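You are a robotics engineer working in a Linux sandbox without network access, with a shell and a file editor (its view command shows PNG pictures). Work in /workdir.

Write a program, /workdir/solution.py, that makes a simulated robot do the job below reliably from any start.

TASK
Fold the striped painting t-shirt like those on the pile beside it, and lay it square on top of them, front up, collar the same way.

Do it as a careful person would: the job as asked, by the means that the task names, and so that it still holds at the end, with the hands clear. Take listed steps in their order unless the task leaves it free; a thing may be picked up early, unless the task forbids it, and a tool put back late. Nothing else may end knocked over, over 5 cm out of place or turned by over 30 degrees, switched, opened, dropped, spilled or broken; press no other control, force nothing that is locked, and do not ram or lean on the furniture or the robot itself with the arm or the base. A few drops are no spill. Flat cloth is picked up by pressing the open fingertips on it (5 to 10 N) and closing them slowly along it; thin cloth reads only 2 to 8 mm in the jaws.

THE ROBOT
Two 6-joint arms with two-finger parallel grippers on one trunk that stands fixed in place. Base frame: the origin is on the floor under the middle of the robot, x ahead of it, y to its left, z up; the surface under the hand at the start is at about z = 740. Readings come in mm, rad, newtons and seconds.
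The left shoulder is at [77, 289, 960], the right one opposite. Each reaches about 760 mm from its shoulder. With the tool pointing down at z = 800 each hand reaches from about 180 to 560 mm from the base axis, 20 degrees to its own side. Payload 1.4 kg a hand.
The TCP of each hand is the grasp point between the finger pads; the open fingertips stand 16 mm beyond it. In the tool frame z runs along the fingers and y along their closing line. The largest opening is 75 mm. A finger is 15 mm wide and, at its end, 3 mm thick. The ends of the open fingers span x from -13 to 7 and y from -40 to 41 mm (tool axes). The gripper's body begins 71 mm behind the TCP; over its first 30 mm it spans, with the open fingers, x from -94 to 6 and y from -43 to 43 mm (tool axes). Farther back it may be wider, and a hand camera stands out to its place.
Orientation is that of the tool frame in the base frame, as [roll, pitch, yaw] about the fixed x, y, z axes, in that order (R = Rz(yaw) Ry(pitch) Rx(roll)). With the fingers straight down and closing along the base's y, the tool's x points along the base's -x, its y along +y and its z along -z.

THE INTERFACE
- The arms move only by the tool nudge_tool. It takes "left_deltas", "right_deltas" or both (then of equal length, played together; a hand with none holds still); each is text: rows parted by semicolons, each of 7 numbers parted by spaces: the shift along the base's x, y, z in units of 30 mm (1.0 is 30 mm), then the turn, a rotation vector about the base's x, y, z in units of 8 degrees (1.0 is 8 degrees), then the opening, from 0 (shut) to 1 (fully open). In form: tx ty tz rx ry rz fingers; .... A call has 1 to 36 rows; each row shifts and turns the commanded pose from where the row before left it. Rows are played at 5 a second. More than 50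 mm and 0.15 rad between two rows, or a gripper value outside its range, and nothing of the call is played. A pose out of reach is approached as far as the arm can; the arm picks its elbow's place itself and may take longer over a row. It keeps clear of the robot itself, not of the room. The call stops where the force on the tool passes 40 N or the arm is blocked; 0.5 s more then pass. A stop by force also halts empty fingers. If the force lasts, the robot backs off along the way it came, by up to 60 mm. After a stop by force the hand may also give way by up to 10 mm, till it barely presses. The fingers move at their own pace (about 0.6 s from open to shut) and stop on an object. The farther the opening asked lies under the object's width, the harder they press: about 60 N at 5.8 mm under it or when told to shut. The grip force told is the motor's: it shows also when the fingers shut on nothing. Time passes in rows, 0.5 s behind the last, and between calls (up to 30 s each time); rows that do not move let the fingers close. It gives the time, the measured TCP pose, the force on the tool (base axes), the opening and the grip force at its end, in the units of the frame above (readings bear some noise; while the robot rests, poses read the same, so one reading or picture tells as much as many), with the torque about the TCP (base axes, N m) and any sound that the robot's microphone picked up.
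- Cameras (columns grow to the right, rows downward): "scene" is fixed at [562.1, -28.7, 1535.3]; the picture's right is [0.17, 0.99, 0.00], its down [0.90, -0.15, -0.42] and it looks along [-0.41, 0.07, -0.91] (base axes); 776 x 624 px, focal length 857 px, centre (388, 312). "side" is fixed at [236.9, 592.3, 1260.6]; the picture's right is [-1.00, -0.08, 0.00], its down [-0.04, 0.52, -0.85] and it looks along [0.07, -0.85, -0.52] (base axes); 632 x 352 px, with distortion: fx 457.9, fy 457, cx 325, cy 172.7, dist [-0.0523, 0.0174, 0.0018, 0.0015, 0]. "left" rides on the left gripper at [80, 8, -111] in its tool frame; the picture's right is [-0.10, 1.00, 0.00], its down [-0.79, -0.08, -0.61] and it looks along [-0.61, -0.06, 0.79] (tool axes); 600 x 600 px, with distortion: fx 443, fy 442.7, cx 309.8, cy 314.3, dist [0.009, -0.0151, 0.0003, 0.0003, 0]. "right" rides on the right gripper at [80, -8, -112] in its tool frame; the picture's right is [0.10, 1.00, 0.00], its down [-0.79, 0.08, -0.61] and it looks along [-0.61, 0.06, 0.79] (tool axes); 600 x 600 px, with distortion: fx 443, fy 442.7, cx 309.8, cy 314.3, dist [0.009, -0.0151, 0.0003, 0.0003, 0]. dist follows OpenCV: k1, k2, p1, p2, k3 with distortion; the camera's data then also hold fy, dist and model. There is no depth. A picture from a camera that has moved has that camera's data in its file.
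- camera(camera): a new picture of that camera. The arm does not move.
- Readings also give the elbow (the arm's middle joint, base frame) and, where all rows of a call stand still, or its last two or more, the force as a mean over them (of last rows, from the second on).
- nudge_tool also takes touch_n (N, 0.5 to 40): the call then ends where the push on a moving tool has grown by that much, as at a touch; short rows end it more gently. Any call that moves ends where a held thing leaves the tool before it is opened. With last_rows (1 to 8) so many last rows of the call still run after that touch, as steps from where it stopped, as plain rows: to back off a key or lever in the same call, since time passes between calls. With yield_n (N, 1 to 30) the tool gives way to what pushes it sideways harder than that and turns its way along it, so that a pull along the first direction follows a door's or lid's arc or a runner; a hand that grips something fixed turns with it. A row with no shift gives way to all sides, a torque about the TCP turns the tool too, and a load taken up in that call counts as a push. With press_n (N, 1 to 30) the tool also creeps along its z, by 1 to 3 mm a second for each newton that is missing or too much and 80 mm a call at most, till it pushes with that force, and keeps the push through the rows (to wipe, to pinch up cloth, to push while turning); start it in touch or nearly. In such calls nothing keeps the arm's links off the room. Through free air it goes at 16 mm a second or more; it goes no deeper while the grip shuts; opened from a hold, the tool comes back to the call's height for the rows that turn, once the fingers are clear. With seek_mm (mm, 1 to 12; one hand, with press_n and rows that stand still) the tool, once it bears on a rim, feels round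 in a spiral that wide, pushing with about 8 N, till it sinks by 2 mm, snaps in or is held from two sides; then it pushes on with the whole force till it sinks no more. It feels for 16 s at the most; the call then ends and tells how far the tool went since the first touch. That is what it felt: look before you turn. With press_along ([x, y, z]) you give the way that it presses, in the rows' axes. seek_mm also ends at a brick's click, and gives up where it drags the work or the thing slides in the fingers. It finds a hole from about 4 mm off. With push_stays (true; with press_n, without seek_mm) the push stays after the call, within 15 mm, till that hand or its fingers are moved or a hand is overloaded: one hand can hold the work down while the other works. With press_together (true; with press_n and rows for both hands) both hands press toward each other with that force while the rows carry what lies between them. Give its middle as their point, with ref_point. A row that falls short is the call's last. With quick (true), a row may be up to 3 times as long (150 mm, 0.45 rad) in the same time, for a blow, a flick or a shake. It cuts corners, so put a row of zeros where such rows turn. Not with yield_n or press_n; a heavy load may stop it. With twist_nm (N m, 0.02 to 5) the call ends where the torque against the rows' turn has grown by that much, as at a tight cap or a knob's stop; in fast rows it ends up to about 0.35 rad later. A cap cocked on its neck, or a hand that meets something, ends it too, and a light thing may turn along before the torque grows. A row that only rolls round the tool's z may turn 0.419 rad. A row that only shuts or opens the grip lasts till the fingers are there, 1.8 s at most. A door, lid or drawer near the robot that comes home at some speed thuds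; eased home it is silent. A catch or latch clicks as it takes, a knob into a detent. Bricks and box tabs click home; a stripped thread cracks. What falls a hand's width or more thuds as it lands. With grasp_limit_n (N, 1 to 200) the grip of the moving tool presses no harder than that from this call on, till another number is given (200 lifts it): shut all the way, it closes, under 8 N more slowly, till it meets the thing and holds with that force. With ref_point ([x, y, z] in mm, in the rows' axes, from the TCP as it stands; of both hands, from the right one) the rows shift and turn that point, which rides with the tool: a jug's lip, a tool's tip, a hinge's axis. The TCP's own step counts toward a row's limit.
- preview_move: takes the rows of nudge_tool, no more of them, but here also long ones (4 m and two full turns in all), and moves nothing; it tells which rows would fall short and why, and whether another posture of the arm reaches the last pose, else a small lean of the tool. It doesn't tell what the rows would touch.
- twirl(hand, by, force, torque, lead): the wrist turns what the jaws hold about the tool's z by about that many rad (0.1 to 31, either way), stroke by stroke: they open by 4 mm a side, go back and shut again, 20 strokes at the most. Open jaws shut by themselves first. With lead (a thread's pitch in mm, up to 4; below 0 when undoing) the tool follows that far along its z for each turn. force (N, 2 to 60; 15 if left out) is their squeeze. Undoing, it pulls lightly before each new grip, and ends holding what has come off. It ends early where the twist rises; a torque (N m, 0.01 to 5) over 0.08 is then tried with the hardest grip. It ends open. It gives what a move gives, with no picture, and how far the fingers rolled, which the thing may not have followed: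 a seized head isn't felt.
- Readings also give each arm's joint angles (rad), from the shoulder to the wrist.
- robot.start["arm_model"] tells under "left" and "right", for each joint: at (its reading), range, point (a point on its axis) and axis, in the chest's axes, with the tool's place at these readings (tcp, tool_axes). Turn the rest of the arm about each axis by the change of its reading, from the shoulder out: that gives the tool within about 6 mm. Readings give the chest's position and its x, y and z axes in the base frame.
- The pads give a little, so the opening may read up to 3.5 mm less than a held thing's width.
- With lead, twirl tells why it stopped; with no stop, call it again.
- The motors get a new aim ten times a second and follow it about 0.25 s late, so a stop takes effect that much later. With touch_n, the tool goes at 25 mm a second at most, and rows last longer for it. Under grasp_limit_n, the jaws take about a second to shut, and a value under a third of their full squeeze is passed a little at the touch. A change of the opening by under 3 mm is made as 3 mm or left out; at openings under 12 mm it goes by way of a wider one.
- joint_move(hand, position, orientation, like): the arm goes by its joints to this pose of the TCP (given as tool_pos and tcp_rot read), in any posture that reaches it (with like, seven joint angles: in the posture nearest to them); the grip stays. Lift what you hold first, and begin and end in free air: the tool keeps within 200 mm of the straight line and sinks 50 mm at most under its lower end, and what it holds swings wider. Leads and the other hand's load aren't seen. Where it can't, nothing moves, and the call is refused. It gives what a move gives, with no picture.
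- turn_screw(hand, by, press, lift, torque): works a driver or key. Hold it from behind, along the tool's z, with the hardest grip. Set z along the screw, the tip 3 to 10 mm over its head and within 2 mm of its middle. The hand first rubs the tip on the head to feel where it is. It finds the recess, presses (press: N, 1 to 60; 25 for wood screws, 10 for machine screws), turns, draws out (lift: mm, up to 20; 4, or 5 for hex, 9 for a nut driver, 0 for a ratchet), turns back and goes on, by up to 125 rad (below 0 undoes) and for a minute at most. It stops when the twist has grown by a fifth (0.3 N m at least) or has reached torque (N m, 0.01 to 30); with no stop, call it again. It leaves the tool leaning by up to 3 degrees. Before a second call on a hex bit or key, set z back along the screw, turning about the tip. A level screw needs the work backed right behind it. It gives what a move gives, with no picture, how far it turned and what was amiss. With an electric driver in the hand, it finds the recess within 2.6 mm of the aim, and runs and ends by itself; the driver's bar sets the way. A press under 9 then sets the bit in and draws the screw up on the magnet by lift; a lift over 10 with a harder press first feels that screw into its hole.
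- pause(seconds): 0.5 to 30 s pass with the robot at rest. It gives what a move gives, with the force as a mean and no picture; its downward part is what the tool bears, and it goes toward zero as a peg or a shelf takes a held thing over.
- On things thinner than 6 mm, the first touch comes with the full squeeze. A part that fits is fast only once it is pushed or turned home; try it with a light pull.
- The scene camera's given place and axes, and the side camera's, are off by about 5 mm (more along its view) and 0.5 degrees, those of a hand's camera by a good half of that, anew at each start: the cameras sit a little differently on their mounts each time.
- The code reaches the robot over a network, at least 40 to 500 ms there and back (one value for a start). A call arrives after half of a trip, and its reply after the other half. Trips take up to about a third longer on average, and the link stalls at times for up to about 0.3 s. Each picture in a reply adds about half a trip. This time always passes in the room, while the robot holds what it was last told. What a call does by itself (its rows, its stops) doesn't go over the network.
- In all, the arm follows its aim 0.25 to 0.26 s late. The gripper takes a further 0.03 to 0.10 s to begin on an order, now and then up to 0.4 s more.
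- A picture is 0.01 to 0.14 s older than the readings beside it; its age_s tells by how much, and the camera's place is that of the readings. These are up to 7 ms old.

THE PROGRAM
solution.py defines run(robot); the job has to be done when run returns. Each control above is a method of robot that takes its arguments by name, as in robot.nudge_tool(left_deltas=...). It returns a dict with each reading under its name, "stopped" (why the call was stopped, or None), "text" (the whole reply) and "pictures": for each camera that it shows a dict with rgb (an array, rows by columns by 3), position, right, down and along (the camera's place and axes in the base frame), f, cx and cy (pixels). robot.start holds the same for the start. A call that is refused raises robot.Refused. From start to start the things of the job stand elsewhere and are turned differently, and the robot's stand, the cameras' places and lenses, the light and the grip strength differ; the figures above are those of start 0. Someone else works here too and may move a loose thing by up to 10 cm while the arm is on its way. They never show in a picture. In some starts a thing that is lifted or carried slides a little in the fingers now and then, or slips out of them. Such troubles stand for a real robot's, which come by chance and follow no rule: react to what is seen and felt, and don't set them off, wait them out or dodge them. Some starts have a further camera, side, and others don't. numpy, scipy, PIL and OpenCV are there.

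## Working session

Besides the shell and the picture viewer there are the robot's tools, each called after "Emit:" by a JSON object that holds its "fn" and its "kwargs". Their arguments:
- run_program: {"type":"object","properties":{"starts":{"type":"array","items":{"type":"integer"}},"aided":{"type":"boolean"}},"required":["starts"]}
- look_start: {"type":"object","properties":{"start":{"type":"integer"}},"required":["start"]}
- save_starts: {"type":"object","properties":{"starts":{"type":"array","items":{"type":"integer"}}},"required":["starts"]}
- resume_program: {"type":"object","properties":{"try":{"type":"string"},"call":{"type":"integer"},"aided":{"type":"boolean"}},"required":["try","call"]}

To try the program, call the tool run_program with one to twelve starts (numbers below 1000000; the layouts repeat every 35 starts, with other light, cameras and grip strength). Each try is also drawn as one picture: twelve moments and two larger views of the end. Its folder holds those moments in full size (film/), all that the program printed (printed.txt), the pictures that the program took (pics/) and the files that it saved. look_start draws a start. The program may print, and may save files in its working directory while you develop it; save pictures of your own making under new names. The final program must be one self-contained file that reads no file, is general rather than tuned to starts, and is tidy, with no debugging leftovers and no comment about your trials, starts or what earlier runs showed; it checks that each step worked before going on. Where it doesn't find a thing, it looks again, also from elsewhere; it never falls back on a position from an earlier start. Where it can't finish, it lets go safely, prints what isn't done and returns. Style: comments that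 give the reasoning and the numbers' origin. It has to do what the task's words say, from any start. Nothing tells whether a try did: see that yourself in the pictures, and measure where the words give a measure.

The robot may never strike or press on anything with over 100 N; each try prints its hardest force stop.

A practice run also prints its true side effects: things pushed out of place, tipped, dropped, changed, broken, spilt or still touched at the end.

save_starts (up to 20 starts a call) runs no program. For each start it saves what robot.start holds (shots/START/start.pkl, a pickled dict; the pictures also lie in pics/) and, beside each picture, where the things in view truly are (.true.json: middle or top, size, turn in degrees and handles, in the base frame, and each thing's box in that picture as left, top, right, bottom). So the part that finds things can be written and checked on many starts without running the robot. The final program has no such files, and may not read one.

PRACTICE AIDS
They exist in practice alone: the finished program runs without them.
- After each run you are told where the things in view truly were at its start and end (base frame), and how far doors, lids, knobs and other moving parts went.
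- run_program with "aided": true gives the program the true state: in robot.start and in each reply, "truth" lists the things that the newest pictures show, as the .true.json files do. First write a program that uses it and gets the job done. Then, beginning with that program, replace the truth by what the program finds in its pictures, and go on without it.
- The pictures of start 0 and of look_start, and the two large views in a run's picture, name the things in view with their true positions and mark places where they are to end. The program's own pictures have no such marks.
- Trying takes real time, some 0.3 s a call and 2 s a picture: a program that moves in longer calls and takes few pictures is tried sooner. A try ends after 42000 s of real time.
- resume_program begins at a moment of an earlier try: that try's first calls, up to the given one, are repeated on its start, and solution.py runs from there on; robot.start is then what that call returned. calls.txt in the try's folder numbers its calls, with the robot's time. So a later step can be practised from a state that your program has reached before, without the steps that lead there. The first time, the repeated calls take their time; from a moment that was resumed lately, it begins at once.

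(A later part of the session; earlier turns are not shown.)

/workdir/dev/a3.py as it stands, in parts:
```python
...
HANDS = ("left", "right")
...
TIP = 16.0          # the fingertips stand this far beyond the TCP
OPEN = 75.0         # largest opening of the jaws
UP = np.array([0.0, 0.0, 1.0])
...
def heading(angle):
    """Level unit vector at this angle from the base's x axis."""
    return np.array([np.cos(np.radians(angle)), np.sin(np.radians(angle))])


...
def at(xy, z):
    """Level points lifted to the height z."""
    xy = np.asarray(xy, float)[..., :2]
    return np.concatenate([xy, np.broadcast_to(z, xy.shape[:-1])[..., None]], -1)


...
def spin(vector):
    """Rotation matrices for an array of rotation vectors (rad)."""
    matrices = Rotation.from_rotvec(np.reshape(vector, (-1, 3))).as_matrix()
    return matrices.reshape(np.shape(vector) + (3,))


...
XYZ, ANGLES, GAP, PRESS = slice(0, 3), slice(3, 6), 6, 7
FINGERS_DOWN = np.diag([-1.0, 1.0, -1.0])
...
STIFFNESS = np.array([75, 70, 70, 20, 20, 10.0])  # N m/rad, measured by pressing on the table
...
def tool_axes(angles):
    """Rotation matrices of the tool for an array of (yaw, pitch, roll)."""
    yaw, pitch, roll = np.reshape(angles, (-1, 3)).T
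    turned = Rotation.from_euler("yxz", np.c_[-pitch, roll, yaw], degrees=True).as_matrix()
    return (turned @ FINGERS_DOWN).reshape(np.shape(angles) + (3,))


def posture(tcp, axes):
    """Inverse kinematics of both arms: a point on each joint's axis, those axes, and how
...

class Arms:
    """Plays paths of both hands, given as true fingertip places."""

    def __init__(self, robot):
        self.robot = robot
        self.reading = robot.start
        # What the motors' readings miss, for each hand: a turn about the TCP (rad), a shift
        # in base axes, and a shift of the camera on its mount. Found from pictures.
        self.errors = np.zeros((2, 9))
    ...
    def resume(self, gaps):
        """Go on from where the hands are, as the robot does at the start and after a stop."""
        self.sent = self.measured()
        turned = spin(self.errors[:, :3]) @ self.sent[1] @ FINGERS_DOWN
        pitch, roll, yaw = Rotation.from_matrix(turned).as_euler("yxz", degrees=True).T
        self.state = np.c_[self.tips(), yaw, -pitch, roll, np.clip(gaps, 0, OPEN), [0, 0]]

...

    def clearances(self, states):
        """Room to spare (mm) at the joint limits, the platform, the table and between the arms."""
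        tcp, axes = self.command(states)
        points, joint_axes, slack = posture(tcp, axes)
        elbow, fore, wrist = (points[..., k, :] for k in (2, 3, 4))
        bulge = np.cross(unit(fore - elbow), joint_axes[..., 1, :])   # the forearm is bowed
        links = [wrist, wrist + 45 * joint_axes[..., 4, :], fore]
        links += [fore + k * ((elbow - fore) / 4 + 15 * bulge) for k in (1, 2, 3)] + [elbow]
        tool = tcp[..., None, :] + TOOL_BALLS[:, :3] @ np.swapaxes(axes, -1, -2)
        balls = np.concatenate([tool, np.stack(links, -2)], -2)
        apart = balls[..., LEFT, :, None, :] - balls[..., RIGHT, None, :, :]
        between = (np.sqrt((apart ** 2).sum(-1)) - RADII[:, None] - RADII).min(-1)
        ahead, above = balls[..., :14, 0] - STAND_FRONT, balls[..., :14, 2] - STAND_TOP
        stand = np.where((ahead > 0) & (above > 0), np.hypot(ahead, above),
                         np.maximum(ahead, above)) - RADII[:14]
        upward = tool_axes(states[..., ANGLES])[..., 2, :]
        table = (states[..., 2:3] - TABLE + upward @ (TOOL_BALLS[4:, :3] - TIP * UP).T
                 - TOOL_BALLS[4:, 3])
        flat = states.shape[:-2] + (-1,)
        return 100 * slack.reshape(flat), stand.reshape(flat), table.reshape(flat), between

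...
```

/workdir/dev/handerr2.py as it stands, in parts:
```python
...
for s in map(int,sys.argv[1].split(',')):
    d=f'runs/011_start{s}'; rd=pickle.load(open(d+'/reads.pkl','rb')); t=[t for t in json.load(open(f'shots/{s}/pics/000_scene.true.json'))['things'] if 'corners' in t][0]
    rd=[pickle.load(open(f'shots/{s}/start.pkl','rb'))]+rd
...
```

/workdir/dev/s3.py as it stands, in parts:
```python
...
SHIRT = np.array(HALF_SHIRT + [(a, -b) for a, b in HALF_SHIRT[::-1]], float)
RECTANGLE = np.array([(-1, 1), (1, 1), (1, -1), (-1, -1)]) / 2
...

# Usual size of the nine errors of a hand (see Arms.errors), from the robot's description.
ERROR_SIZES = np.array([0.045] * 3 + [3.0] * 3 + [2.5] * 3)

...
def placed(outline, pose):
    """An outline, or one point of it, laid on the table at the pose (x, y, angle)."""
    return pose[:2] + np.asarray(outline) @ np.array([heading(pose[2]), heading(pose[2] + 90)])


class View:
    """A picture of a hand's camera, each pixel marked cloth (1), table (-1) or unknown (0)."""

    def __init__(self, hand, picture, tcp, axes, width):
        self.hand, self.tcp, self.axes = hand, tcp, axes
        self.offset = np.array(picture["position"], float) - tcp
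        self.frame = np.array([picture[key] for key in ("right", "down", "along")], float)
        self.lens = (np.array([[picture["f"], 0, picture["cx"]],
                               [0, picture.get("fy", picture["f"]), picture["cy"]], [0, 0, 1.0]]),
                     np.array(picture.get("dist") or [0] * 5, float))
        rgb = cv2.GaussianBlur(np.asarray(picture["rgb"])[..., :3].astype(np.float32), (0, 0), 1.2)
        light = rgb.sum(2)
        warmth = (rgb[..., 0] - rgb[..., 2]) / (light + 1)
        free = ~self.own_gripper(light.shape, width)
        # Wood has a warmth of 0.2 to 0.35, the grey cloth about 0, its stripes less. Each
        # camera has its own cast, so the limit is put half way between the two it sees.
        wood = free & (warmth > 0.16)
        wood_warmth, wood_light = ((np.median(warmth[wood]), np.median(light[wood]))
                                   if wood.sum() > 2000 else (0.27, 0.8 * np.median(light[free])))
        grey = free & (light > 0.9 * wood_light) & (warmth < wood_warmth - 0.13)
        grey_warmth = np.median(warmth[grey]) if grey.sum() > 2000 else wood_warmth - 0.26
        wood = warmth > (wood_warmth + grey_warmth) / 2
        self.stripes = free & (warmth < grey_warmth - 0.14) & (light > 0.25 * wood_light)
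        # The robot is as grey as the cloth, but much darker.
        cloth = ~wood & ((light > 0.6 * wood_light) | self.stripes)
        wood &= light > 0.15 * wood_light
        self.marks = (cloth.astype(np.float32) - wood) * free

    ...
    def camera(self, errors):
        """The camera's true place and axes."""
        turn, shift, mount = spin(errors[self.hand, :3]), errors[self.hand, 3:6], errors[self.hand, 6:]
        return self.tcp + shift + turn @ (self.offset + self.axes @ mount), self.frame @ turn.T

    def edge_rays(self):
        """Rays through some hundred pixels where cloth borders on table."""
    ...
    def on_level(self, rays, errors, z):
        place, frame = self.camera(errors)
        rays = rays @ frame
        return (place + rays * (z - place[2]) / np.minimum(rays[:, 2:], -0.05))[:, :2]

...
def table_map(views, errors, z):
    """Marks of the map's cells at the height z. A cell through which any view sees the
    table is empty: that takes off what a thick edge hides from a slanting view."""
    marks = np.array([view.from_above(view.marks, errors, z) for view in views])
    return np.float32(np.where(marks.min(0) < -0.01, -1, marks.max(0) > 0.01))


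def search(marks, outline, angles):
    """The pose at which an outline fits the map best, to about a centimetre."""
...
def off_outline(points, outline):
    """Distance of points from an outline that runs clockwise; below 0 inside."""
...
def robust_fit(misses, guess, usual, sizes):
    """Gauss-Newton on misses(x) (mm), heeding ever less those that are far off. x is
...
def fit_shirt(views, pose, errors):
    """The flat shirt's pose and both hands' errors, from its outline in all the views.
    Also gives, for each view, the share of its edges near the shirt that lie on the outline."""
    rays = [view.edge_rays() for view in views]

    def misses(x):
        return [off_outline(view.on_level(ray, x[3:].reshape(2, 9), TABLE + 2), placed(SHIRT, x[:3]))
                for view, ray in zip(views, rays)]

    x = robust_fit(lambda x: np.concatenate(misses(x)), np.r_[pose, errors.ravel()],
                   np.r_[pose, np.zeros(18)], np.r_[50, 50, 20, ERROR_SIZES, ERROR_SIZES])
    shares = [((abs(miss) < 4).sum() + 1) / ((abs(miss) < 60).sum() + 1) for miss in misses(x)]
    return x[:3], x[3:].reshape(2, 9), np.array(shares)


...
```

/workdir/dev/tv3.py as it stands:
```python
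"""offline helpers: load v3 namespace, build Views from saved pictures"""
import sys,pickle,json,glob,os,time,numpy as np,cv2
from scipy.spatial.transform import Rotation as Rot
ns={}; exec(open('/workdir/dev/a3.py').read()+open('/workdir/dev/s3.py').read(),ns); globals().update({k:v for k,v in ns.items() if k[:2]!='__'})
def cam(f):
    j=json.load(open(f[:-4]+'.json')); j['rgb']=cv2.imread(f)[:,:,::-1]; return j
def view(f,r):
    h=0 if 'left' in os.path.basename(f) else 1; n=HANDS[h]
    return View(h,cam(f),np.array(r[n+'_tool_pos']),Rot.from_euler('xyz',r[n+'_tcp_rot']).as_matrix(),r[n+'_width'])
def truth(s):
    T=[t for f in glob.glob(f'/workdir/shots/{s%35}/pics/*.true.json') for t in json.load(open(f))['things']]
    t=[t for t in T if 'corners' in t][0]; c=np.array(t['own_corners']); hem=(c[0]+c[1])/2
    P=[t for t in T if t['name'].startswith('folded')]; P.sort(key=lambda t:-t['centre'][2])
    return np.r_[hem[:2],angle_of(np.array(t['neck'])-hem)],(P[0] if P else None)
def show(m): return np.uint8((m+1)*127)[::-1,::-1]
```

View /workdir/dev/m1.png

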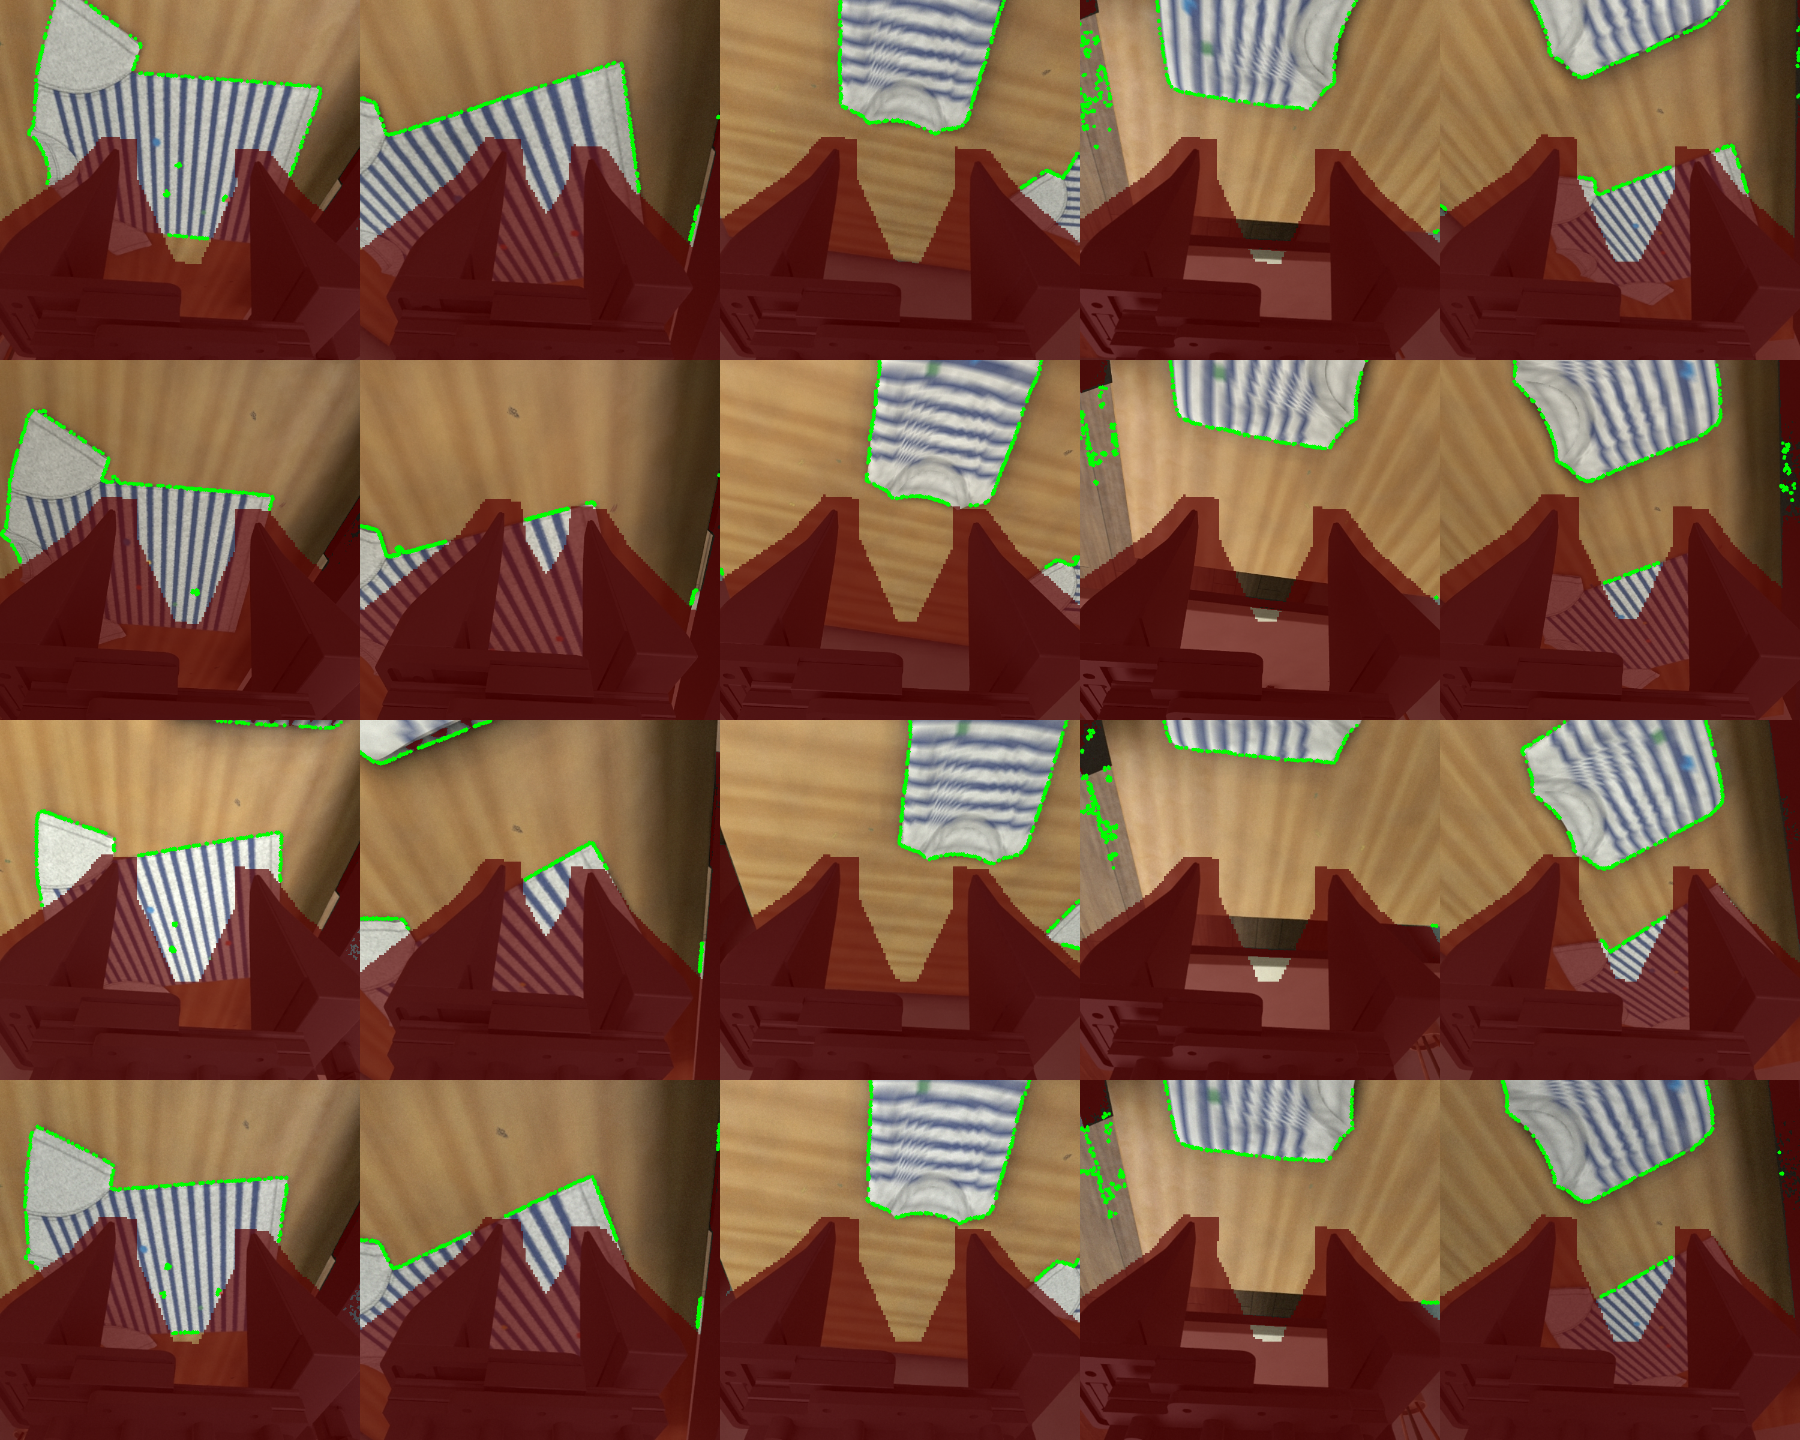

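```bash
cd /workdir && cat > /tmp/t_e.py <<'EOF'
import sys; sys.path.insert(0,'/workdir/dev')
from tv3 import *
def jac(v):
    P,A,_=posture(np.array([v.tcp]*2),np.array([v.axes]*2)); P,A=P[v.hand],A[v.hand]
    return A,np.cross(A,v.tcp-P)
def cam_(v,model,x):
    A,L=v.J
    if model=='base': w,s=x[:3],x[3:6]
    elif model=='tool': w,s=v.axes@x[:3],v.axes@x[3:6]
    elif model=='joint': w,s=x[:6]@A,x[:6]@L
    elif model=='jrot': w,s=x[:6]@A,x[9:12]
    elif model=='base+joint': w,s=x[:3]+x[9:15]@A,x[3:6]+x[9:15]@L
    elif model=='azim': Rz=np.array([np.cross(A[1],UP),A[1],UP]).T; w,s=Rz@x[:3],Rz@x[3:6]
    elif model=='base+tool': w,s=x[:3]+v.axes@x[9:12],x[3:6]
    e=np.zeros((2,9)); e[v.hand]=np.r_[w,s,x[6:9]]; return e
SZ={'base':[.045]*3+[3]*3+[2.5]*3,'tool':[.045]*3+[3]*3+[2.5]*3,'azim':[.045]*3+[3]*3+[2.5]*3,'joint':[.03]*6+[2.5]*3,'jrot':[.03]*6+[2.5]*3+[3]*3,'base+joint':[.045]*3+[3]*3+[2.5]*3+[.012]*6,'base+tool':[.045]*3+[3]*3+[2.5]*3+[.012]*3}
out={}
for s in (0,3,4,6,9,10,14,17,18,25,32,34):
    d=f'/workdir/runs/011_start{s}/'; rd=pickle.load(open(d+'reads.pkl','rb')); F=sorted(glob.glob(d+'pics/0*t.png'))
    V=[view(f,pickle.load(open(f'/workdir/shots/{s}/start.pkl','rb'))) for f in F[:2]]+[view(f,rd[i//2]) for i,f in enumerate(F[2:14])]; tp,_=truth(s); O=placed(SHIRT,tp)
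    for v in V: v.J=jac(v); v.r=v.edge_rays()[:120]
    for h in (0,1):
        W=[v for v in V if v.hand==h]; line=[]
        for m,sz in SZ.items():
            sz=np.array(sz,float); f=lambda x:np.concatenate([off_outline(v.on_level(v.r,cam_(v,m,x),742),O) for v in W])
            x=robust_fit(f,0*sz,0*sz,sz); e=f(x); c=np.sqrt(np.mean(np.minimum(e**2,25))); line.append(c); out.setdefault(m,[]).append(x/sz)
            if m=='joint': xj=x
        print(s,h,np.round(line,2).tolist(),np.degrees(xj[:6]),xj[6:])
print(list(SZ))
for m in SZ: print(m,'mean',np.mean(out[m],0),'sd',np.std(out[m],0))
EOF
python3 /tmp/t_e.py
```

```text
0 0 [2.81, 3.97, 2.52, 2.7, 2.43, 2.23, 2.7] [-2.2 -0.4  0.3 -1.8  2.   0. ] [ 1.   1.  -4.9]
0 1 [2.3, 3.41, 2.05, 2.08, 2.01, 1.94, 2.2] [ 0.5  0.9 -0.3 -1.4  0.1 -3.6] [-0.5 -0.8 -4.9]
3 0 [3.33, 4.03, 3.31, 3.16, 3.31, 3.06, 3.33] [ 0.4  1.3 -1.1  2.4 -1.1 -1.3] [-2.   1.3 -1.2]
3 1 [3.09, 3.79, 2.88, 2.93, 2.86, 2.82, 3.03] [-0.6  1.2 -0.8  1.4  1.6 -3.4] [-5.1 -1.1  4.5]
4 0 [2.84, 3.71, 2.73, 2.75, 2.8, 2.65, 2.84] [ 0.1  0.9 -0.2  0.1  1.5  0.6] [ 0.6 -2.2  0.6]
4 1 [2.76, 3.52, 2.57, 2.85, 2.59, 2.38, 2.65] [ 0.9 -0.1  1.6 -0.4 -1.8 -4.2] [-2.7  1.5  3.1]
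6 0 [2.84, 3.51, 2.74, 2.58, 2.78, 2.65, 2.86] [ 0.6  2.4 -2.3  1.9  0.3 -0.9] [-3.7  0.9 -0.5]
6 1 [2.77, 3.05, 2.7, 2.73, 2.64, 2.55, 2.78] [-0.4  0.6  0.1  0.1  0.3  1.1] [-1.   8.   1.1]
9 0 [3.22, 3.62, 3.22, 3.23, 3.21, 3.2, 3.22] [ 0.1  1.  -0.4  0.3 -0.3  0.7] [-1.1 -2.2 -2.6]
9 1 [2.95, 3.17, 2.96, 3.08, 2.97, 2.91, 2.94] [-0.3 -0.2  0.7 -1.1  0.4 -0. ] [-0.9  0.2 -3.6]
10 0 [3.27, 3.49, 3.2, 3.16, 3.14, 2.94, 3.22] [-0.5  1.1 -1.   0.7  0.9  0.3] [-0.2  1.3 -1.8]
10 1 [2.79, 3.35, 2.77, 2.81, 2.79, 2.69, 2.8] [ 0.1  0.4  0.7 -0.7 -0.9 -1.7] [-3.5  2.6 -0.9]
14 0 [3.0, 3.41, 2.99, 2.98, 3.0, 2.96, 2.98] [-0.4  0.5 -0.5 -0.1  1.1  1.7] [4.2 0.8 0. ]
14 1 [2.77, 3.4, 2.6, 2.56, 2.49, 2.42, 2.69] [-0.8 -0.   0.6  0.1  1.4  2.6] [-0.1  1.6  0.4]
17 0 [2.37, 2.84, 2.38, 2.4, 2.37, 2.32, 2.35] [ 0.5  0.3  0.3 -0.8 -0.6 -0.5] [ 0.8  0.6 -2.9]
17 1 [3.45, 4.08, 3.36, 3.37, 3.34, 3.09, 3.44] [ 0.1  0.1  1.   0.7 -0.6  1.7] [-5.   2.1  0.5]
18 0 [3.62, 4.43, 3.6, 3.53, 3.68, 3.5, 3.51] [ 1.   2.7 -2.2  3.3 -1.9 -0.5] [ 2.4 -6.7 -3.2]
18 1 [3.05, 3.46, 2.96, 2.95, 2.98, 2.84, 3.0] [-1.1 -0.1  1.2 -0.5  1.3  2.3] [ 0.4  6.  -0.2]
25 0 [2.92, 3.9, 2.95, 2.83, 2.97, 2.84, 2.87] [ 0.6  1.4 -0.8 -1.3 -1.5 -2.9] [ 1.6 -2.8 -3.5]
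25 1 [2.59, 3.07, 2.53, 2.53, 2.55, 2.45, 2.57] [ 0.9  0.4 -0.3  0.6 -1.3 -2. ] [ 0.5 -0.3 -4.1]
32 0 [2.58, 3.31, 2.53, 2.51, 2.47, 2.22, 2.55] [ 0.2  0.6 -0.   0.6 -0.1 -4.2] [-1.1 -2.1  2.3]
32 1 [3.07, 3.68, 3.05, 2.96, 3.05, 2.78, 3.02] [-1.7  1.3 -1.3  1.3  2.  -0.8] [ 0.   1.1 -1.7]
34 0 [2.65, 4.11, 2.49, 2.47, 2.5, 2.43, 2.5] [-0.4 -0.6  1.3 -2.9  0.2 -2.2] [-1.6  2.7  1.1]
34 1 [3.14, 3.57, 3.02, 2.93, 2.98, 2.55, 3.13] [ 0.4  1.6 -2.2  2.8 -1.4  0.5] [-5.4  2.2  1.8]
['base', 'tool', 'azim', 'joint', 'jrot', 'base+joint', 'base+tool']
base mean [-0.1  0.2  0.2  0.  -0.2 -1.4 -0.2  0.   0.2] sd [0.5 0.6 0.9 0.7 1.3 0.6 0.8 1.7 0.7]
tool mean [-0.2  0.1 -0.2  0.  -0.   0.9  0.  -0.   0.8] sd [0.4 0.5 0.9 0.6 0.9 1.4 0.5 0.7 1.2]
azim mean [ 0.   0.2  0.2 -0.3 -0.  -1.3 -0.4  0.   0.1] sd [0.5 0.6 0.9 0.7 1.2 0.5 0.8 1.6 0.7]
joint mean [-0.   0.4 -0.1  0.1  0.  -0.4 -0.4  0.3 -0.3] sd [0.5 0.5 0.6 0.8 0.7 1.1 0.9 1.1 1. ]
jrot mean [ 0.4  0.1  0.1  0.1  0.   0.1 -0.3  0.1 -0.   0.2 -0.2 -1.3] sd [1.1 0.3 0.3 0.3 0.8 0.9 0.8 1.5 0.6 0.6 1.2 0.6]
base+joint mean [-0.  -0.2  0.3  0.9 -0.2 -0.1 -0.5  0.  -0.3  0.   0.8 -0.   1.   0.3  0.1] sd [0.3 0.3 0.7 1.4 0.7 0.4 0.9 1.3 0.5 0.6 0.4 0.6 1.3 1.2 0.9]
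base+tool mean [-0.1  0.2  0.3 -0.  -0.1 -1.4 -0.3 -0.1  0.2 -0.1  0.   0.2] sd [0.4 0.6 0.8 0.6 1.  0.7 0.8 1.1 0.7 0.7 0.3 0.8]
```

```bash
cd /workdir && cat > /tmp/t_f.py <<'EOF'
import sys; sys.path.insert(0,'/workdir/dev')
from tv3 import *
import types
def jac(v):
    P,A,_=posture(np.array([v.tcp]*2),np.array([v.axes]*2)); P,A=P[v.hand],A[v.hand]
    return A,np.cross(A,v.tcp-P),P
D={}
for s in (0,3,4,6,9,10,14,17,18,25,32,34):
    d=f'/workdir/runs/011_start{s}/'; rd=pickle.load(open(d+'reads.pkl','rb')); F=sorted(glob.glob(d+'pics/0*t.png'))
    V=[view(f,pickle.load(open(f'/workdir/shots/{s}/start.pkl','rb'))) for f in F[:2]]+[view(f,rd[i//2]) for i,f in enumerate(F[2:14])]; tp,_=truth(s); O=placed(SHIRT,tp)
    for v in V:
        v.J=jac(v); v.r=v.edge_rays(); sz=np.array([.045]*3+[5]*3)
        def f(x):
            e=np.zeros((2,9)); e[v.hand,:6]=x; return off_outline(v.on_level(v.r,e,742),O)
        x=robust_fit(f,0*sz,0*sz,sz); e=f(x); v.r=v.r[abs(e)<5][:100]; v.floor=e[abs(e)<5][:100]; v.x=x
        del v.marks,v.stripes
    D[s]=([v.__dict__ for v in V],O)
pickle.dump(D,open('/tmp/views.pkl','wb'))
EOF
python3 /tmp/t_f.py; cat > /tmp/t_g.py <<'EOF'
import sys; sys.path.insert(0,'/workdir/dev')
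from tv3 import *
np.set_printoptions(precision=2)
D=pickle.load(open('/tmp/views.pkl','rb'))
def mk(d): v=View.__new__(View); v.__dict__.update(d); return v
def cam_(v,model,x):
    A,L,P=v.J; mr=None
    # gravity moments (unit: a 1 kg mass at the hand, N m)
    g=np.cross(A,(v.tcp-100*v.axes[:,2]-30*v.axes[:,0])-P)[:,2]*-9.81/1000
    if model=='base': w,s=x[:3],x[3:6]
    elif model=='joint': w,s=x[:6]@A,x[:6]@L
    elif model=='joint+shift': w,s=x[:6]@A,x[:6]@L+x[9:12]
    elif model=='joint+sag': q=x[:6]+g*np.r_[0,x[9:12],x[11],0]; w,s=q@A,q@L
    elif model=='joint+sag+shift': q=x[:6]+g*np.r_[0,x[9:12],x[11],0]; w,s=q@A,q@L+x[12:15]
    elif model=='base+joint': w,s=x[:3]+x[9:15]@A,x[3:6]+x[9:15]@L
    e=np.zeros((2,9)); e[v.hand]=np.r_[w,s,x[6:9]]; return e
SZ={'base':[.045]*3+[3]*3+[2.5]*3,'joint':[.03]*6+[2.5]*3,'joint+shift':[.03]*6+[2.5]*3+[4]*3,'joint+sag':[.03]*6+[2.5]*3+[.005,.005,.015],'joint+sag+shift':[.03]*6+[2.5]*3+[.005,.005,.015]+[4]*3,'base+joint':[.045]*3+[3]*3+[2.5]*3+[.012]*6}
out={}; T=[]
for s,(V,O) in D.items():
    V=[mk(d) for d in V]
    for h in (0,1):
        W=[v for v in V if v.hand==h and len(v.r)>5]; line=[np.sqrt(np.mean(np.concatenate([v.floor for v in W])**2))]
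        for m,sz in SZ.items():
            sz=np.array(sz,float); f=lambda x:np.concatenate([off_outline(v.on_level(v.r,cam_(v,m,x),742),O) for v in W])
            x=robust_fit(f,0*sz,0*sz,sz); e=f(x); line.append(np.sqrt(np.mean(np.minimum(e**2,64)))); out.setdefault(m,[]).append(x/sz)
        print(s,h,np.array(line)); T.append(line)
print(list(SZ),np.mean(T,0))
for m in SZ: print(m,'mean',np.mean(out[m],0),'sd',np.std(out[m],0))
EOF
python3 /tmp/t_g.py
```

```text
0 0 [0.92 2.53 2.47 1.55 1.4  1.2  1.27]
0 1 [0.92 2.01 1.54 1.38 1.28 1.27 1.33]
3 0 [1.19 3.25 2.3  1.77 2.3  1.68 2.03]
3 1 [0.67 2.26 1.78 1.13 1.74 1.06 1.42]
4 0 [0.83 1.94 1.74 1.24 1.67 1.19 1.37]
4 1 [0.94 2.42 2.59 1.51 2.45 1.39 1.58]
6 0 [0.9  2.52 1.92 1.6  1.94 1.63 1.85]
6 1 [0.87 1.93 1.7  1.33 1.68 1.18 1.23]
9 0 [0.66 1.24 1.23 1.06 1.23 1.05 1.08]
9 1 [0.79 1.42 1.83 1.52 1.41 1.34 1.29]
10 0 [0.76 2.34 1.86 1.51 1.87 1.35 1.2 ]
10 1 [0.74 1.57 1.5  1.25 1.5  1.22 1.25]
14 0 [0.72 1.27 1.14 1.1  1.13 1.08 1.06]
14 1 [0.88 2.39 1.8  1.41 1.74 1.36 1.48]
17 0 [0.81 1.37 1.45 1.27 1.33 1.21 1.26]
17 1 [0.79 3.13 2.87 1.39 2.84 1.19 1.52]
18 0 [0.89 3.3  2.89 2.11 2.94 1.92 2.83]
18 1 [0.7  2.04 1.86 1.43 1.81 1.39 1.41]
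25 0 [0.98 1.78 1.78 1.63 1.67 1.61 1.65]
25 1 [0.98 1.94 1.71 1.76 1.53 1.39 1.51]
32 0 [0.8  2.47 1.94 1.28 2.08 1.15 1.21]
32 1 [0.85 2.87 2.19 1.45 1.59 1.26 1.39]
34 0 [0.84 2.14 1.62 1.42 1.52 1.38 2.  ]
34 1 [0.9  3.26 2.28 1.54 2.22 1.31 1.48]
['base', 'joint', 'joint+shift', 'joint+sag', 'joint+sag+shift', 'base+joint'] [0.85 2.22 1.92 1.44 1.79 1.32 1.49]
base mean [-0.04  0.19  0.25  0.15 -0.18 -1.43 -0.19  0.05  0.16] sd [0.47 0.65 0.9  0.74 1.35 0.64 0.82 1.7  0.73]
joint mean [-0.03  0.44 -0.16  0.14  0.03 -0.4  -0.37  0.27 -0.35] sd [0.45 0.53 0.72 0.89 0.7  1.12 0.97 1.15 1.08]
joint+shift mean [ 0.08  0.59 -0.31  0.34  0.06 -0.29 -0.35  0.3  -0.76  1.06 -0.32 -0.01] sd [0.42 0.38 0.39 0.95 0.73 1.14 0.9  0.97 0.52 1.51 1.1  0.55]
joint+sag mean [-0.01  0.26 -0.07  0.1   0.02 -0.36 -0.3   0.31 -0.01  0.11 -0.01  0.44] sd [0.4  0.84 0.67 0.93 0.67 1.12 0.98 1.13 0.56 0.67 0.41 0.76]
joint+sag+shift mean [ 0.07 -0.16  0.02  0.32  0.07 -0.31 -0.32  0.3  -0.2   0.5   0.15  0.48  1.47 -0.25 -0.17] sd [0.4  0.37 0.26 0.97 0.71 1.15 0.85 0.96 0.29 0.33 0.3  0.58 1.45 0.85 0.45]
base+joint mean [-0.04 -0.21  0.27  1.11 -0.16 -0.16 -0.52  0.04 -0.34  0.04  0.87 -0.09  1.1   0.29  0.11] sd [0.26 0.35 0.7  1.53 0.74 0.45 0.92 1.29 0.55 0.6  0.43 0.55 1.34 1.26 0.89]
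```

```bash
cd /workdir && cat >> /tmp/t_g.py <<'EOF'
m='joint+sag+shift'; sz=np.array(SZ[m]); X=np.array(out[m])*sz
class Q: pass
def err(h,x,tip,ang):
    v=Q(); v.hand=h; v.axes=tool_axes(np.array(ang,float)); v.tcp=np.array(tip,float)-16*v.axes[:,2]
    P,A,_=posture(np.array([v.tcp]*2),np.array([v.axes]*2)); P,A=P[h],A[h]; v.J=A,np.cross(A,v.tcp-P),P
    e=cam_(v,m,x)[h]; return np.r_[e[3:6],np.degrees(e[:3])]
for tip in [(300,100,950),(300,100,745),(400,0,745),(400,200,745),(500,100,745),(560,200,745),(400,200,1000),(330,420,1000),(330,420,745),(400,-150,745)]:
    E=np.array([err(i%2,x,np.array(tip)*[1,1-2*(i%2),1],(0,15*(tip[0]>450),0)) for i,x in enumerate(X)]); E[1::2,1]*=-1
    print(tip,'mean',E.mean(0),'sd',E.std(0))
print(np.corrcoef(np.c_[X[:,:6],X[:,12:15]].T))
print(X[:,12:15].reshape(-1,6))
EOF
python3 /tmp/t_g.py | tail -32
```

```text
base+joint mean [-0.04 -0.21  0.27  1.11 -0.16 -0.16 -0.52  0.04 -0.34  0.04  0.87 -0.09  1.1   0.29  0.11] sd [0.26 0.35 0.7  1.53 0.74 0.45 0.92 1.29 0.55 0.6  0.43 0.55 1.34 1.26 0.89]
(300, 100, 950) mean [ 2.58  2.35 -1.7  -0.01  0.81  0.65] sd [2.24 3.73 2.1  1.21 1.77 2.35]
(300, 100, 745) mean [ 1.89  2.84 -1.43 -0.01  0.79  0.65] sd [2.06 4.05 2.16 1.22 1.78 2.35]
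(400, 0, 745) mean [ 1.11  3.07 -3.58 -0.03  0.95  0.65] sd [2.6  4.69 2.29 1.29 1.76 2.35]
(400, 200, 745) mean [ 1.73  1.24 -2.01  0.07  0.89  0.65] sd [1.87 2.44 2.17 1.11 1.83 2.35]
(500, 100, 745) mean [ 0.37  2.01 -4.58 -0.12  1.17  0.66] sd [1.91 3.76 2.83 1.4  1.78 2.13]
(560, 200, 745) mean [ 0.43  0.71 -5.14 -0.06  1.24  0.66] sd [1.87 2.92 2.97 1.39 1.79 2.12]
(400, 200, 1000) mean [ 3.18  0.86 -2.17  0.07  0.91  0.65] sd [1.89 2.32 2.05 1.11 1.81 2.35]
(330, 420, 1000) mean [ 4.36 -0.38 -1.68  0.19  0.63  0.65] sd [2.21 3.42 2.23 1.52 1.56 2.35]
(330, 420, 745) mean [ 3.39 -0.75 -1.42  0.19  0.6   0.65] sd [2.03 3.53 2.22 1.52 1.58 2.35]
(400, -150, 745) mean [ 0.82  4.1  -6.1  -0.1   0.96  0.65] sd [4.19 6.09 2.53 1.54 1.67 2.35]
[[ 1.    0.3  -0.22  0.39 -0.74 -0.41  0.38 -0.4   0.2 ]
 [ 0.3   1.   -0.66  0.45 -0.35 -0.41  0.42  0.33 -0.06]
 [-0.22 -0.66  1.   -0.44  0.22  0.25 -0.22 -0.32  0.11]
 [ 0.39  0.45 -0.44  1.   -0.27  0.03  0.93 -0.18  0.17]
 [-0.74 -0.35  0.22 -0.27  1.    0.44 -0.18 -0.18 -0.37]
 [-0.41 -0.41  0.25  0.03  0.44  1.    0.05 -0.21  0.1 ]
 [ 0.38  0.42 -0.22  0.93 -0.18  0.05  1.   -0.3   0.14]
 [-0.4   0.33 -0.32 -0.18 -0.18 -0.21 -0.3   1.   -0.  ]
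 [ 0.2  -0.06  0.11  0.17 -0.37  0.1   0.14 -0.    1.  ]]
[[-6.48  2.99  0.77 -1.72 -2.27  0.5 ]
 [ 8.46  4.99  0.77  8.91 -5.07 -2.97]
 [ 7.17  2.64 -1.9  13.75 -4.16 -1.94]
 [ 7.75  4.22 -2.34  6.89 -3.8  -3.8 ]
 [ 4.23  3.85 -2.01  0.13 -5.23  1.13]
 [ 6.2  -1.12  0.89  5.98 -2.26  0.74]
 [ 3.07 -0.93  1.39  4.65 -5.03 -2.68]
 [ 2.59  3.1  -0.5  16.23 -3.69  1.34]
 [15.72 -6.41  2.01  6.77 -2.93 -2.44]
 [-2.75  3.25 -0.59  4.02 -2.73 -0.97]
 [ 9.75  2.41 -0.91  9.66 -1.97 -1.13]
 [-3.49 -2.06 -3.68 13.52 -1.66  2.41]]
```

```bash
cd /workdir && cat >> /tmp/t_g.py <<'EOF'
print('----'); res=[]
for x_ in (250,300,350,400,450,500):
  for y_ in (100,200,250,300,350):
    for z_ in (760,900):
      for p_ in (0,20):
        E=np.array([err(i%2,x,np.array([x_,y_,z_])*[1,1-2*(i%2),1],(0,p_,0)) for i,x in enumerate(X)]); E[1::2,1]*=-1
        res.append((np.linalg.norm(E[:,:3].std(0)),x_,y_,z_,p_,E[:,:3].mean(0),E[:,:3].std(0)))
for r in sorted(res,key=lambda r:r[0])[:5]: print(r)
EOF
python3 /tmp/t_g.py | tail -5
python3 - <<'EOF'
s=open('/workdir/dev/a3.py').read()
a=s.index('class Arms:'); b=s.index('    def clearances')
s=s[:a]+'''def levers_of(tcp, axes):
    """The joints' axes, and how far the TCP moves (mm/rad) as each of them turns."""
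    points, joint_axes, _ = posture(tcp, axes)
    return joint_axes, np.cross(joint_axes, tcp[..., None, :] - points)


# Each joint stands a little off its reading. The TCP is still read well in front of its own
# shoulder, and the worse the more the posture differs from this one.
HOME_LEVERS = levers_of(np.array([[400.0, 260, 800], [400.0, -260, 800]]),
                        np.array([FINGERS_DOWN] * 2))[1]


class Arms:
    """Plays paths of both hands, given as true fingertip places."""

    def __init__(self, robot):
        self.robot = robot
        self.reading = robot.start
        # What the readings miss, for each hand: six joint offsets (rad), a shift in base
        # axes, and a shift of the camera on its mount. They are found from pictures.
        self.errors = np.zeros((2, 12))
        self.resume(self.widths())

    def measured(self):
        """TCPs and tool axes as the motors tell them."""
        tcp = np.array([self.reading[hand + "_tool_pos"] for hand in HANDS], float)
        angles = [self.reading[hand + "_tcp_rot"] for hand in HANDS]
        return tcp, Rotation.from_euler("xyz", angles).as_matrix()

    def widths(self):
        return np.array([self.reading[hand + "_width"] for hand in HANDS])

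    def misreading(self, joint_axes, levers):
        """True less read turn and TCP. Heights are used as read: they agree with touch."""
        offsets = self.errors[:, :6, None]
        shift = (offsets * (levers - HOME_LEVERS)).sum(-2) + self.errors[:, 6:9]
        return (offsets * joint_axes).sum(-2), at(shift, 0)

    def pose(self):
        """True fingertip places and tool axes."""
        tcp, axes = self.measured()
        turn, shift = self.misreading(*levers_of(tcp, axes))
        axes = spin(turn) @ axes
        return tcp + shift + TIP * axes[..., 2], axes

    def resume(self, gaps):
        """Go on from where the hands are, as the robot does at the start and after a stop."""
        self.sent = self.measured()
        tips, axes = self.pose()
        pitch, roll, yaw = Rotation.from_matrix(axes @ FINGERS_DOWN).as_euler("yxz", degrees=True).T
        self.state = np.c_[tips, yaw, -pitch, roll, np.clip(gaps, 0, OPEN), [0, 0]]

    def command(self, states):
        """The poses to ask for. The joints are springs, so a push on the table is made by
        asking for the pose that they will give way from under just that force."""
        axes = tool_axes(states[..., ANGLES])
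        tcp = states[..., XYZ] - TIP * axes[..., 2]
        joint_axes, levers = levers_of(tcp, axes)
        turn, shift = self.misreading(joint_axes, levers)
        tip_levers = levers + np.cross(joint_axes, TIP * axes[..., None, :, 2])
        give = -tip_levers[..., 2:] / 1000 * states[..., PRESS, None, None] / STIFFNESS[:, None]
        return (tcp - shift + (give * levers).sum(-2),
                spin((give * joint_axes).sum(-2) - turn) @ axes)

'''+s[b:]
s=s.replace('self.tips()','self.pose()[0]')
open('/workdir/dev/a3.py','w').write(s)
s=open('/workdir/dev/s3.py').read()
s=s.replace('''# Usual size of the nine errors of a hand (see Arms.errors), from the robot's description.
ERROR_SIZES = np.array([0.045] * 3 + [3.0] * 3 + [2.5] * 3)''','''# Usual sizes of a hand's errors (see Arms.errors); the wrist joints are the least exact.
ERROR_SIZES = np.r_[np.radians([0.7, 0.6, 0.6, 1.7, 1.3, 2.0]), 2.5, 2.5, 3.0, 2.5, 2.5, 2.5]''')
s=s.replace('''    def __init__(self, hand, picture, tcp, axes, width):
        self.hand, self.tcp, self.axes = hand, tcp, axes
        self.offset = np.array(picture["position"], float) - tcp
''','''    def __init__(self, hand, picture, tcps, axes, width):
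        self.hand, self.tcp, self.axes = hand, tcps[hand], axes[hand]
        joint_axes, levers = levers_of(tcps, axes)
        self.joint_axes, self.levers = joint_axes[hand], (levers - HOME_LEVERS)[hand]
        self.offset = np.array(picture["position"], float) - self.tcp
''')
s=s.replace('''        turn, shift, mount = spin(errors[self.hand, :3]), errors[self.hand, 3:6], errors[self.hand, 6:]
        return self.tcp + shift + turn @ (self.offset + self.axes @ mount), self.frame @ turn.T
''','''        offsets, shift, mount = np.split(errors[self.hand], [6, 9])
        turn, tcp = spin(offsets @ self.joint_axes), self.tcp + offsets @ self.levers + shift
        return tcp + turn @ (self.offset + self.axes @ mount), self.frame @ turn.T
''')
s=s.replace('reshape(2, 9)','reshape(2, -1)').replace('np.r_[pose, np.zeros(18)]','np.r_[pose, 0 * errors.ravel()]')
open('/workdir/dev/s3.py','w').write(s)
s=open('/workdir/dev/tv3.py').read()
s=s.replace("np.array(r[n+'_tool_pos']),Rot.from_euler('xyz',r[n+'_tcp_rot']).as_matrix()","np.array([r[k+'_tool_pos'] for k in HANDS]),Rot.from_euler('xyz',[r[k+'_tcp_rot'] for k in HANDS]).as_matrix()")
open('/workdir/dev/tv3.py','w').write(s)
EOF
cat > /tmp/t_c.py <<'EOF'
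import sys; sys.path.insert(0,'/workdir/dev')
from tv3 import *
import matplotlib; matplotlib.use('Agg'); import matplotlib.pyplot as plt
fig,ax=plt.subplots(1,3,figsize=(18,7))
def tiperr(E,tip,ang):
    A=Arms.__new__(Arms); A.errors=E; ax=tool_axes(np.array(ang,float)); t=np.array(tip,float); w,s=A.misreading(*levers_of(t,ax)); return s[:,:2]
G=[([[560,150,760],[260,100,760]],[[0,20,0],[25,0,0]]),([[410,-150,760],[560,-150,760]],[[-45,25,0],[45,10,0]]),([[260,150,760],[340,-150,760]],[[-90,0,0],[90,0,0]])]; R={2:[],4:[],5:[]}
for s in (0,3,4,6,9,10,14,17,18,25,32,34):
    d=f'/workdir/runs/011_start{s}/'; rd=pickle.load(open(d+'reads.pkl','rb')); F=sorted(glob.glob(d+'pics/0*t.png')); S=[view(f,pickle.load(open(f'/workdir/shots/{s}/start.pkl','rb'))) for f in F[:2]]; F=F[2:]
    V=[view(f,rd[i//2]) for i,f in enumerate(F[:12])]+[view(f,rd[6+i]) for i,f in enumerate(F[12:])]
    E=np.zeros((2,12)); m=table_map(V[:2],E,742); p0=search(m,SHIRT,range(-180,180,6)); tp,pile=truth(s)
    p1,E1,sh1=fit_shirt(V[:2],p0,E)
    p2,E2,sh2=fit_shirt(V[:2]+V[4:6],p1,E1)
    p5,E5,sh5=fit_shirt(V[:4]+V[6:8],p1,E1)
    p3,E3,sh3=fit_shirt(V[:12]+S,p2,E2)
    print(s,'2v',p1-tp,'4v',p2-tp,(sh2*100).round(),'6v',p5-tp,'12v',p3-tp,(sh3*100).round())
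    # hand-relative error of grips, against the fit from all views
    for k,(p,E) in {2:(p1,E1),4:(p2,E2),5:(p5,E5)}.items():
        def rel(p,E,g):
            t=np.array(g[0])[:,:2]+tiperr(E,*g)-p[:2]; return t@np.array([heading(p[2]),heading(p[2]+90)]).T
        R[k].append(np.array([rel(p,E,g)-rel(p3,E3,g) for g in G]).ravel())
    if pile:
      for a,z in zip(ax,(755,765,775)):
        for v,c in zip(V[12:],'rgb'):
            q=v.on_level(v.edge_rays(),E3,z)-pile['centre'][:2]-(p3-tp)[:2]; q=q@np.array([heading(pile['yaw']+90),heading(pile['yaw']+180)]).T; a.plot(*q.T,c+'.',ms=2)
        a.set_xlim(-150,150); a.set_ylim(-130,130); a.grid(True); a.set_aspect(1); a.plot(*(RECTANGLE[[0,1,2,3,0]]*[229,189]).T,'k')
for k in R: print(k,np.sqrt(np.mean(np.array(R[k])**2,0)),np.abs(R[k]).max())
plt.tight_layout(); plt.savefig('/workdir/dev/m1.png',dpi=90)
EOF
python3 /tmp/t_c.py
```

```text
(np.float64(3.3517872390137766), 450, 300, 900, 0, array([ 2.97,  0.07, -2.73]), array([1.9 , 1.85, 2.04]))
(np.float64(3.378421075328912), 450, 250, 900, 0, array([ 2.73,  0.42, -2.75]), array([1.81, 2.  , 2.04]))
(np.float64(3.4157625413906767), 400, 250, 900, 0, array([ 2.71,  0.64, -2.08]), array([1.86, 1.99, 2.06]))
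(np.float64(3.432122437105988), 400, 300, 900, 0, array([ 2.96,  0.24, -2.06]), array([1.94, 1.92, 2.08]))
(np.float64(3.487385999433928), 450, 300, 760, 0, array([ 2.06,  0.07, -2.61]), array([2.  , 1.85, 2.17]))Traceback (most recent call last):
  File "/tmp/t_c.py", line 3, in <module>
    import matplotlib; matplotlib.use('Agg'); import matplotlib.pyplot as plt
    ^^^^^^^^^^^^^^^^^
ModuleNotFoundError: No module named 'matplotlib'
```

```bash
cd /workdir && sed -i 's/\[\[400.0, 260, 800\], \[400.0, -260, 800\]\]/[[430.0, 280, 850], [430.0, -280, 850]]/' dev/a3.py && python3 - <<'EOF'
s=open('/tmp/t_c.py').read()
s=s.replace("import matplotlib; matplotlib.use('Agg'); import matplotlib.pyplot as plt\nfig,ax=plt.subplots(1,3,figsize=(18,7))","ax=[np.full((520,600,3),255,'u1') for i in range(3)]")
s=s.replace("zip(V[12:],'rgb')","zip(V[12:],[(0,0,255),(0,160,0),(255,0,0)])").replace("a.plot(*q.T,c+'.',ms=2)","[cv2.circle(a,(int(300+2*x),int(260-2*y)),1,c,-1) for x,y in q if abs(x)+abs(y)<500]")
s=s.replace("a.set_xlim(-150,150); a.set_ylim(-130,130); a.grid(True); a.set_aspect(1); a.plot(*(RECTANGLE[[0,1,2,3,0]]*[229,189]).T,'k')","cv2.rectangle(a,(300-229,260-189),(300+229,260+189),(0,0,0),1)")
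s=s.replace("plt.tight_layout(); plt.savefig('/workdir/dev/m1.png',dpi=90)","cv2.imwrite('/workdir/dev/m1.png',np.hstack(ax))")
open('/tmp/t_c.py','w').write(s)
EOF
python3 /tmp/t_c.py
```

```text
0 2v [-0.6  0.7 -0.4] 4v [-3.  -0.1 -0.2] [100. 100. 100.  99.] 6v [ 2.3  1.5 -0. ] 12v [-3.1  1.2  0.1] [100.  99.  97.  97. 100.  99.  99.  93. 100. 100. 100.  99.  86.  94.]
3 2v [-2.5  4.9 -2.2] 4v [-4.3  0.7 -1. ] [ 96. 100.  52.  98.] 6v [ 5.8  3.8 -0.3] 12v [-1.9  2.2 -0.3] [ 99. 100.  93.  97.  54.  98.  99.  88. 100. 100.  96. 100.  97. 100.]
4 2v [-4.2  5.2 -1.6] 4v [-4.8  2.8 -0.8] [100.  96. 100.  93.] 6v [-0.1  0.5  0.1] 12v [-5.2  0.  -0.2] [100.  96. 100.  97. 100.  93.  96.  96. 100.  95. 100.  98.  98.  94.]
6 2v [ 5.1 -1.6  1. ] 4v [-1.5 -2.4  1.1] [100. 100. 100.  97.] 6v [ 0.6 -1.   0.6] 12v [-4.6 -0.2  0.3] [100.  99. 100.  98. 100.  95. 100. 100.  65.  98. 100. 100. 100.  98.]
9 2v [ 1.1  0.1 -0. ] 4v [ 0.4  0.7 -0.7] [ 98.  95. 100.  88.] 6v [1.2 1.1 0.2] 12v [-2.1  0.5 -0.1] [ 98.  94.  99.  98. 100.  87.  95. 100. 100. 100. 100.  95.  97.  94.]
10 2v [ 1.2 -0.7 -0.5] 4v [-0.  -1.3  0.1] [100. 100. 100. 100.] 6v [ 1.5  2.4 -0.4] 12v [-2.   3.1 -0.2] [ 99. 100.  99.  97. 100. 100. 100.  84.  96. 100.  99. 100. 100.  99.]
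14 2v [-2.5 -5.8  1.9] 4v [-1.4 -3.   0.5] [100.  99. 100. 100.] 6v [-0.9 -1.6  0.3] 12v [-2.7 -0.7  0.2] [100.  99.  99.  96. 100.  87. 100.  96. 100.  98. 100.  96.  99. 100.]
17 2v [-0.7 -1.8  0.6] 4v [-3.9 -1.2  0.1] [100. 100.  87.  85.] 6v [0.  1.3 0. ] 12v [-3.2 -0.6 -0.1] [100. 100.  98. 100.  87.  86.  98. 100. 100. 100. 100.  98. 100.  91.]
18 2v [ 7.6  1.3 -1.3] 4v [ 3.9 -0.2  0.1] [100.  96. 100.  87.] 6v [ 1.2  2.4 -0.6] 12v [-2.2  2.4 -0.3] [ 93.  96.  98.  99. 100.  87.  78.  98. 100. 100.  97.  98.  72.  88.]
25 2v [-1.3  7.4 -0.4] 4v [-1.2  3.  -0.3] [100.  98.  60.  97.] 6v [1.2 0.1 0.5] 12v [-2.4  0.1  0.2] [ 99.  99.  89.  97.  54.  87.  97.  95. 100. 100. 100.  94. 100.  85.]
32 2v [ 0.5  5.1 -1.2] 4v [-2.   2.3 -0.5] [100. 100. 100.  80.] 6v [0.6 1.3 0.1] 12v [-3.5  2.5 -0.1] [100. 100. 100.  98. 100.  81.  99.  96. 100. 100. 100. 100.  91.  94.]
34 2v [-0.7 -2.3  1.5] 4v [-3.3 -1.2  0.5] [100.  99. 100.  93.] 6v [-3.2  0.8  0.7] 12v [-3.7  3.3 -0.1] [100.  99.  99.  99. 100.  97.  92. 100. 100. 100. 100.  98.  97.  84.]
2 [5.8 3.9 3.9 5.  9.4 4.7 4.9 4.3 6.3 5.6 4.5 3.9] 22.53849369194478
4 [3.1 2.8 3.5 2.4 7.1 3.  3.6 3.1 3.8 2.  3.3 2.2] 18.088412574106286
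5 [3.4 3.2 2.4 3.9 3.7 4.6 3.  1.5 4.2 4.3 4.  2.7] 10.487383906592129
```

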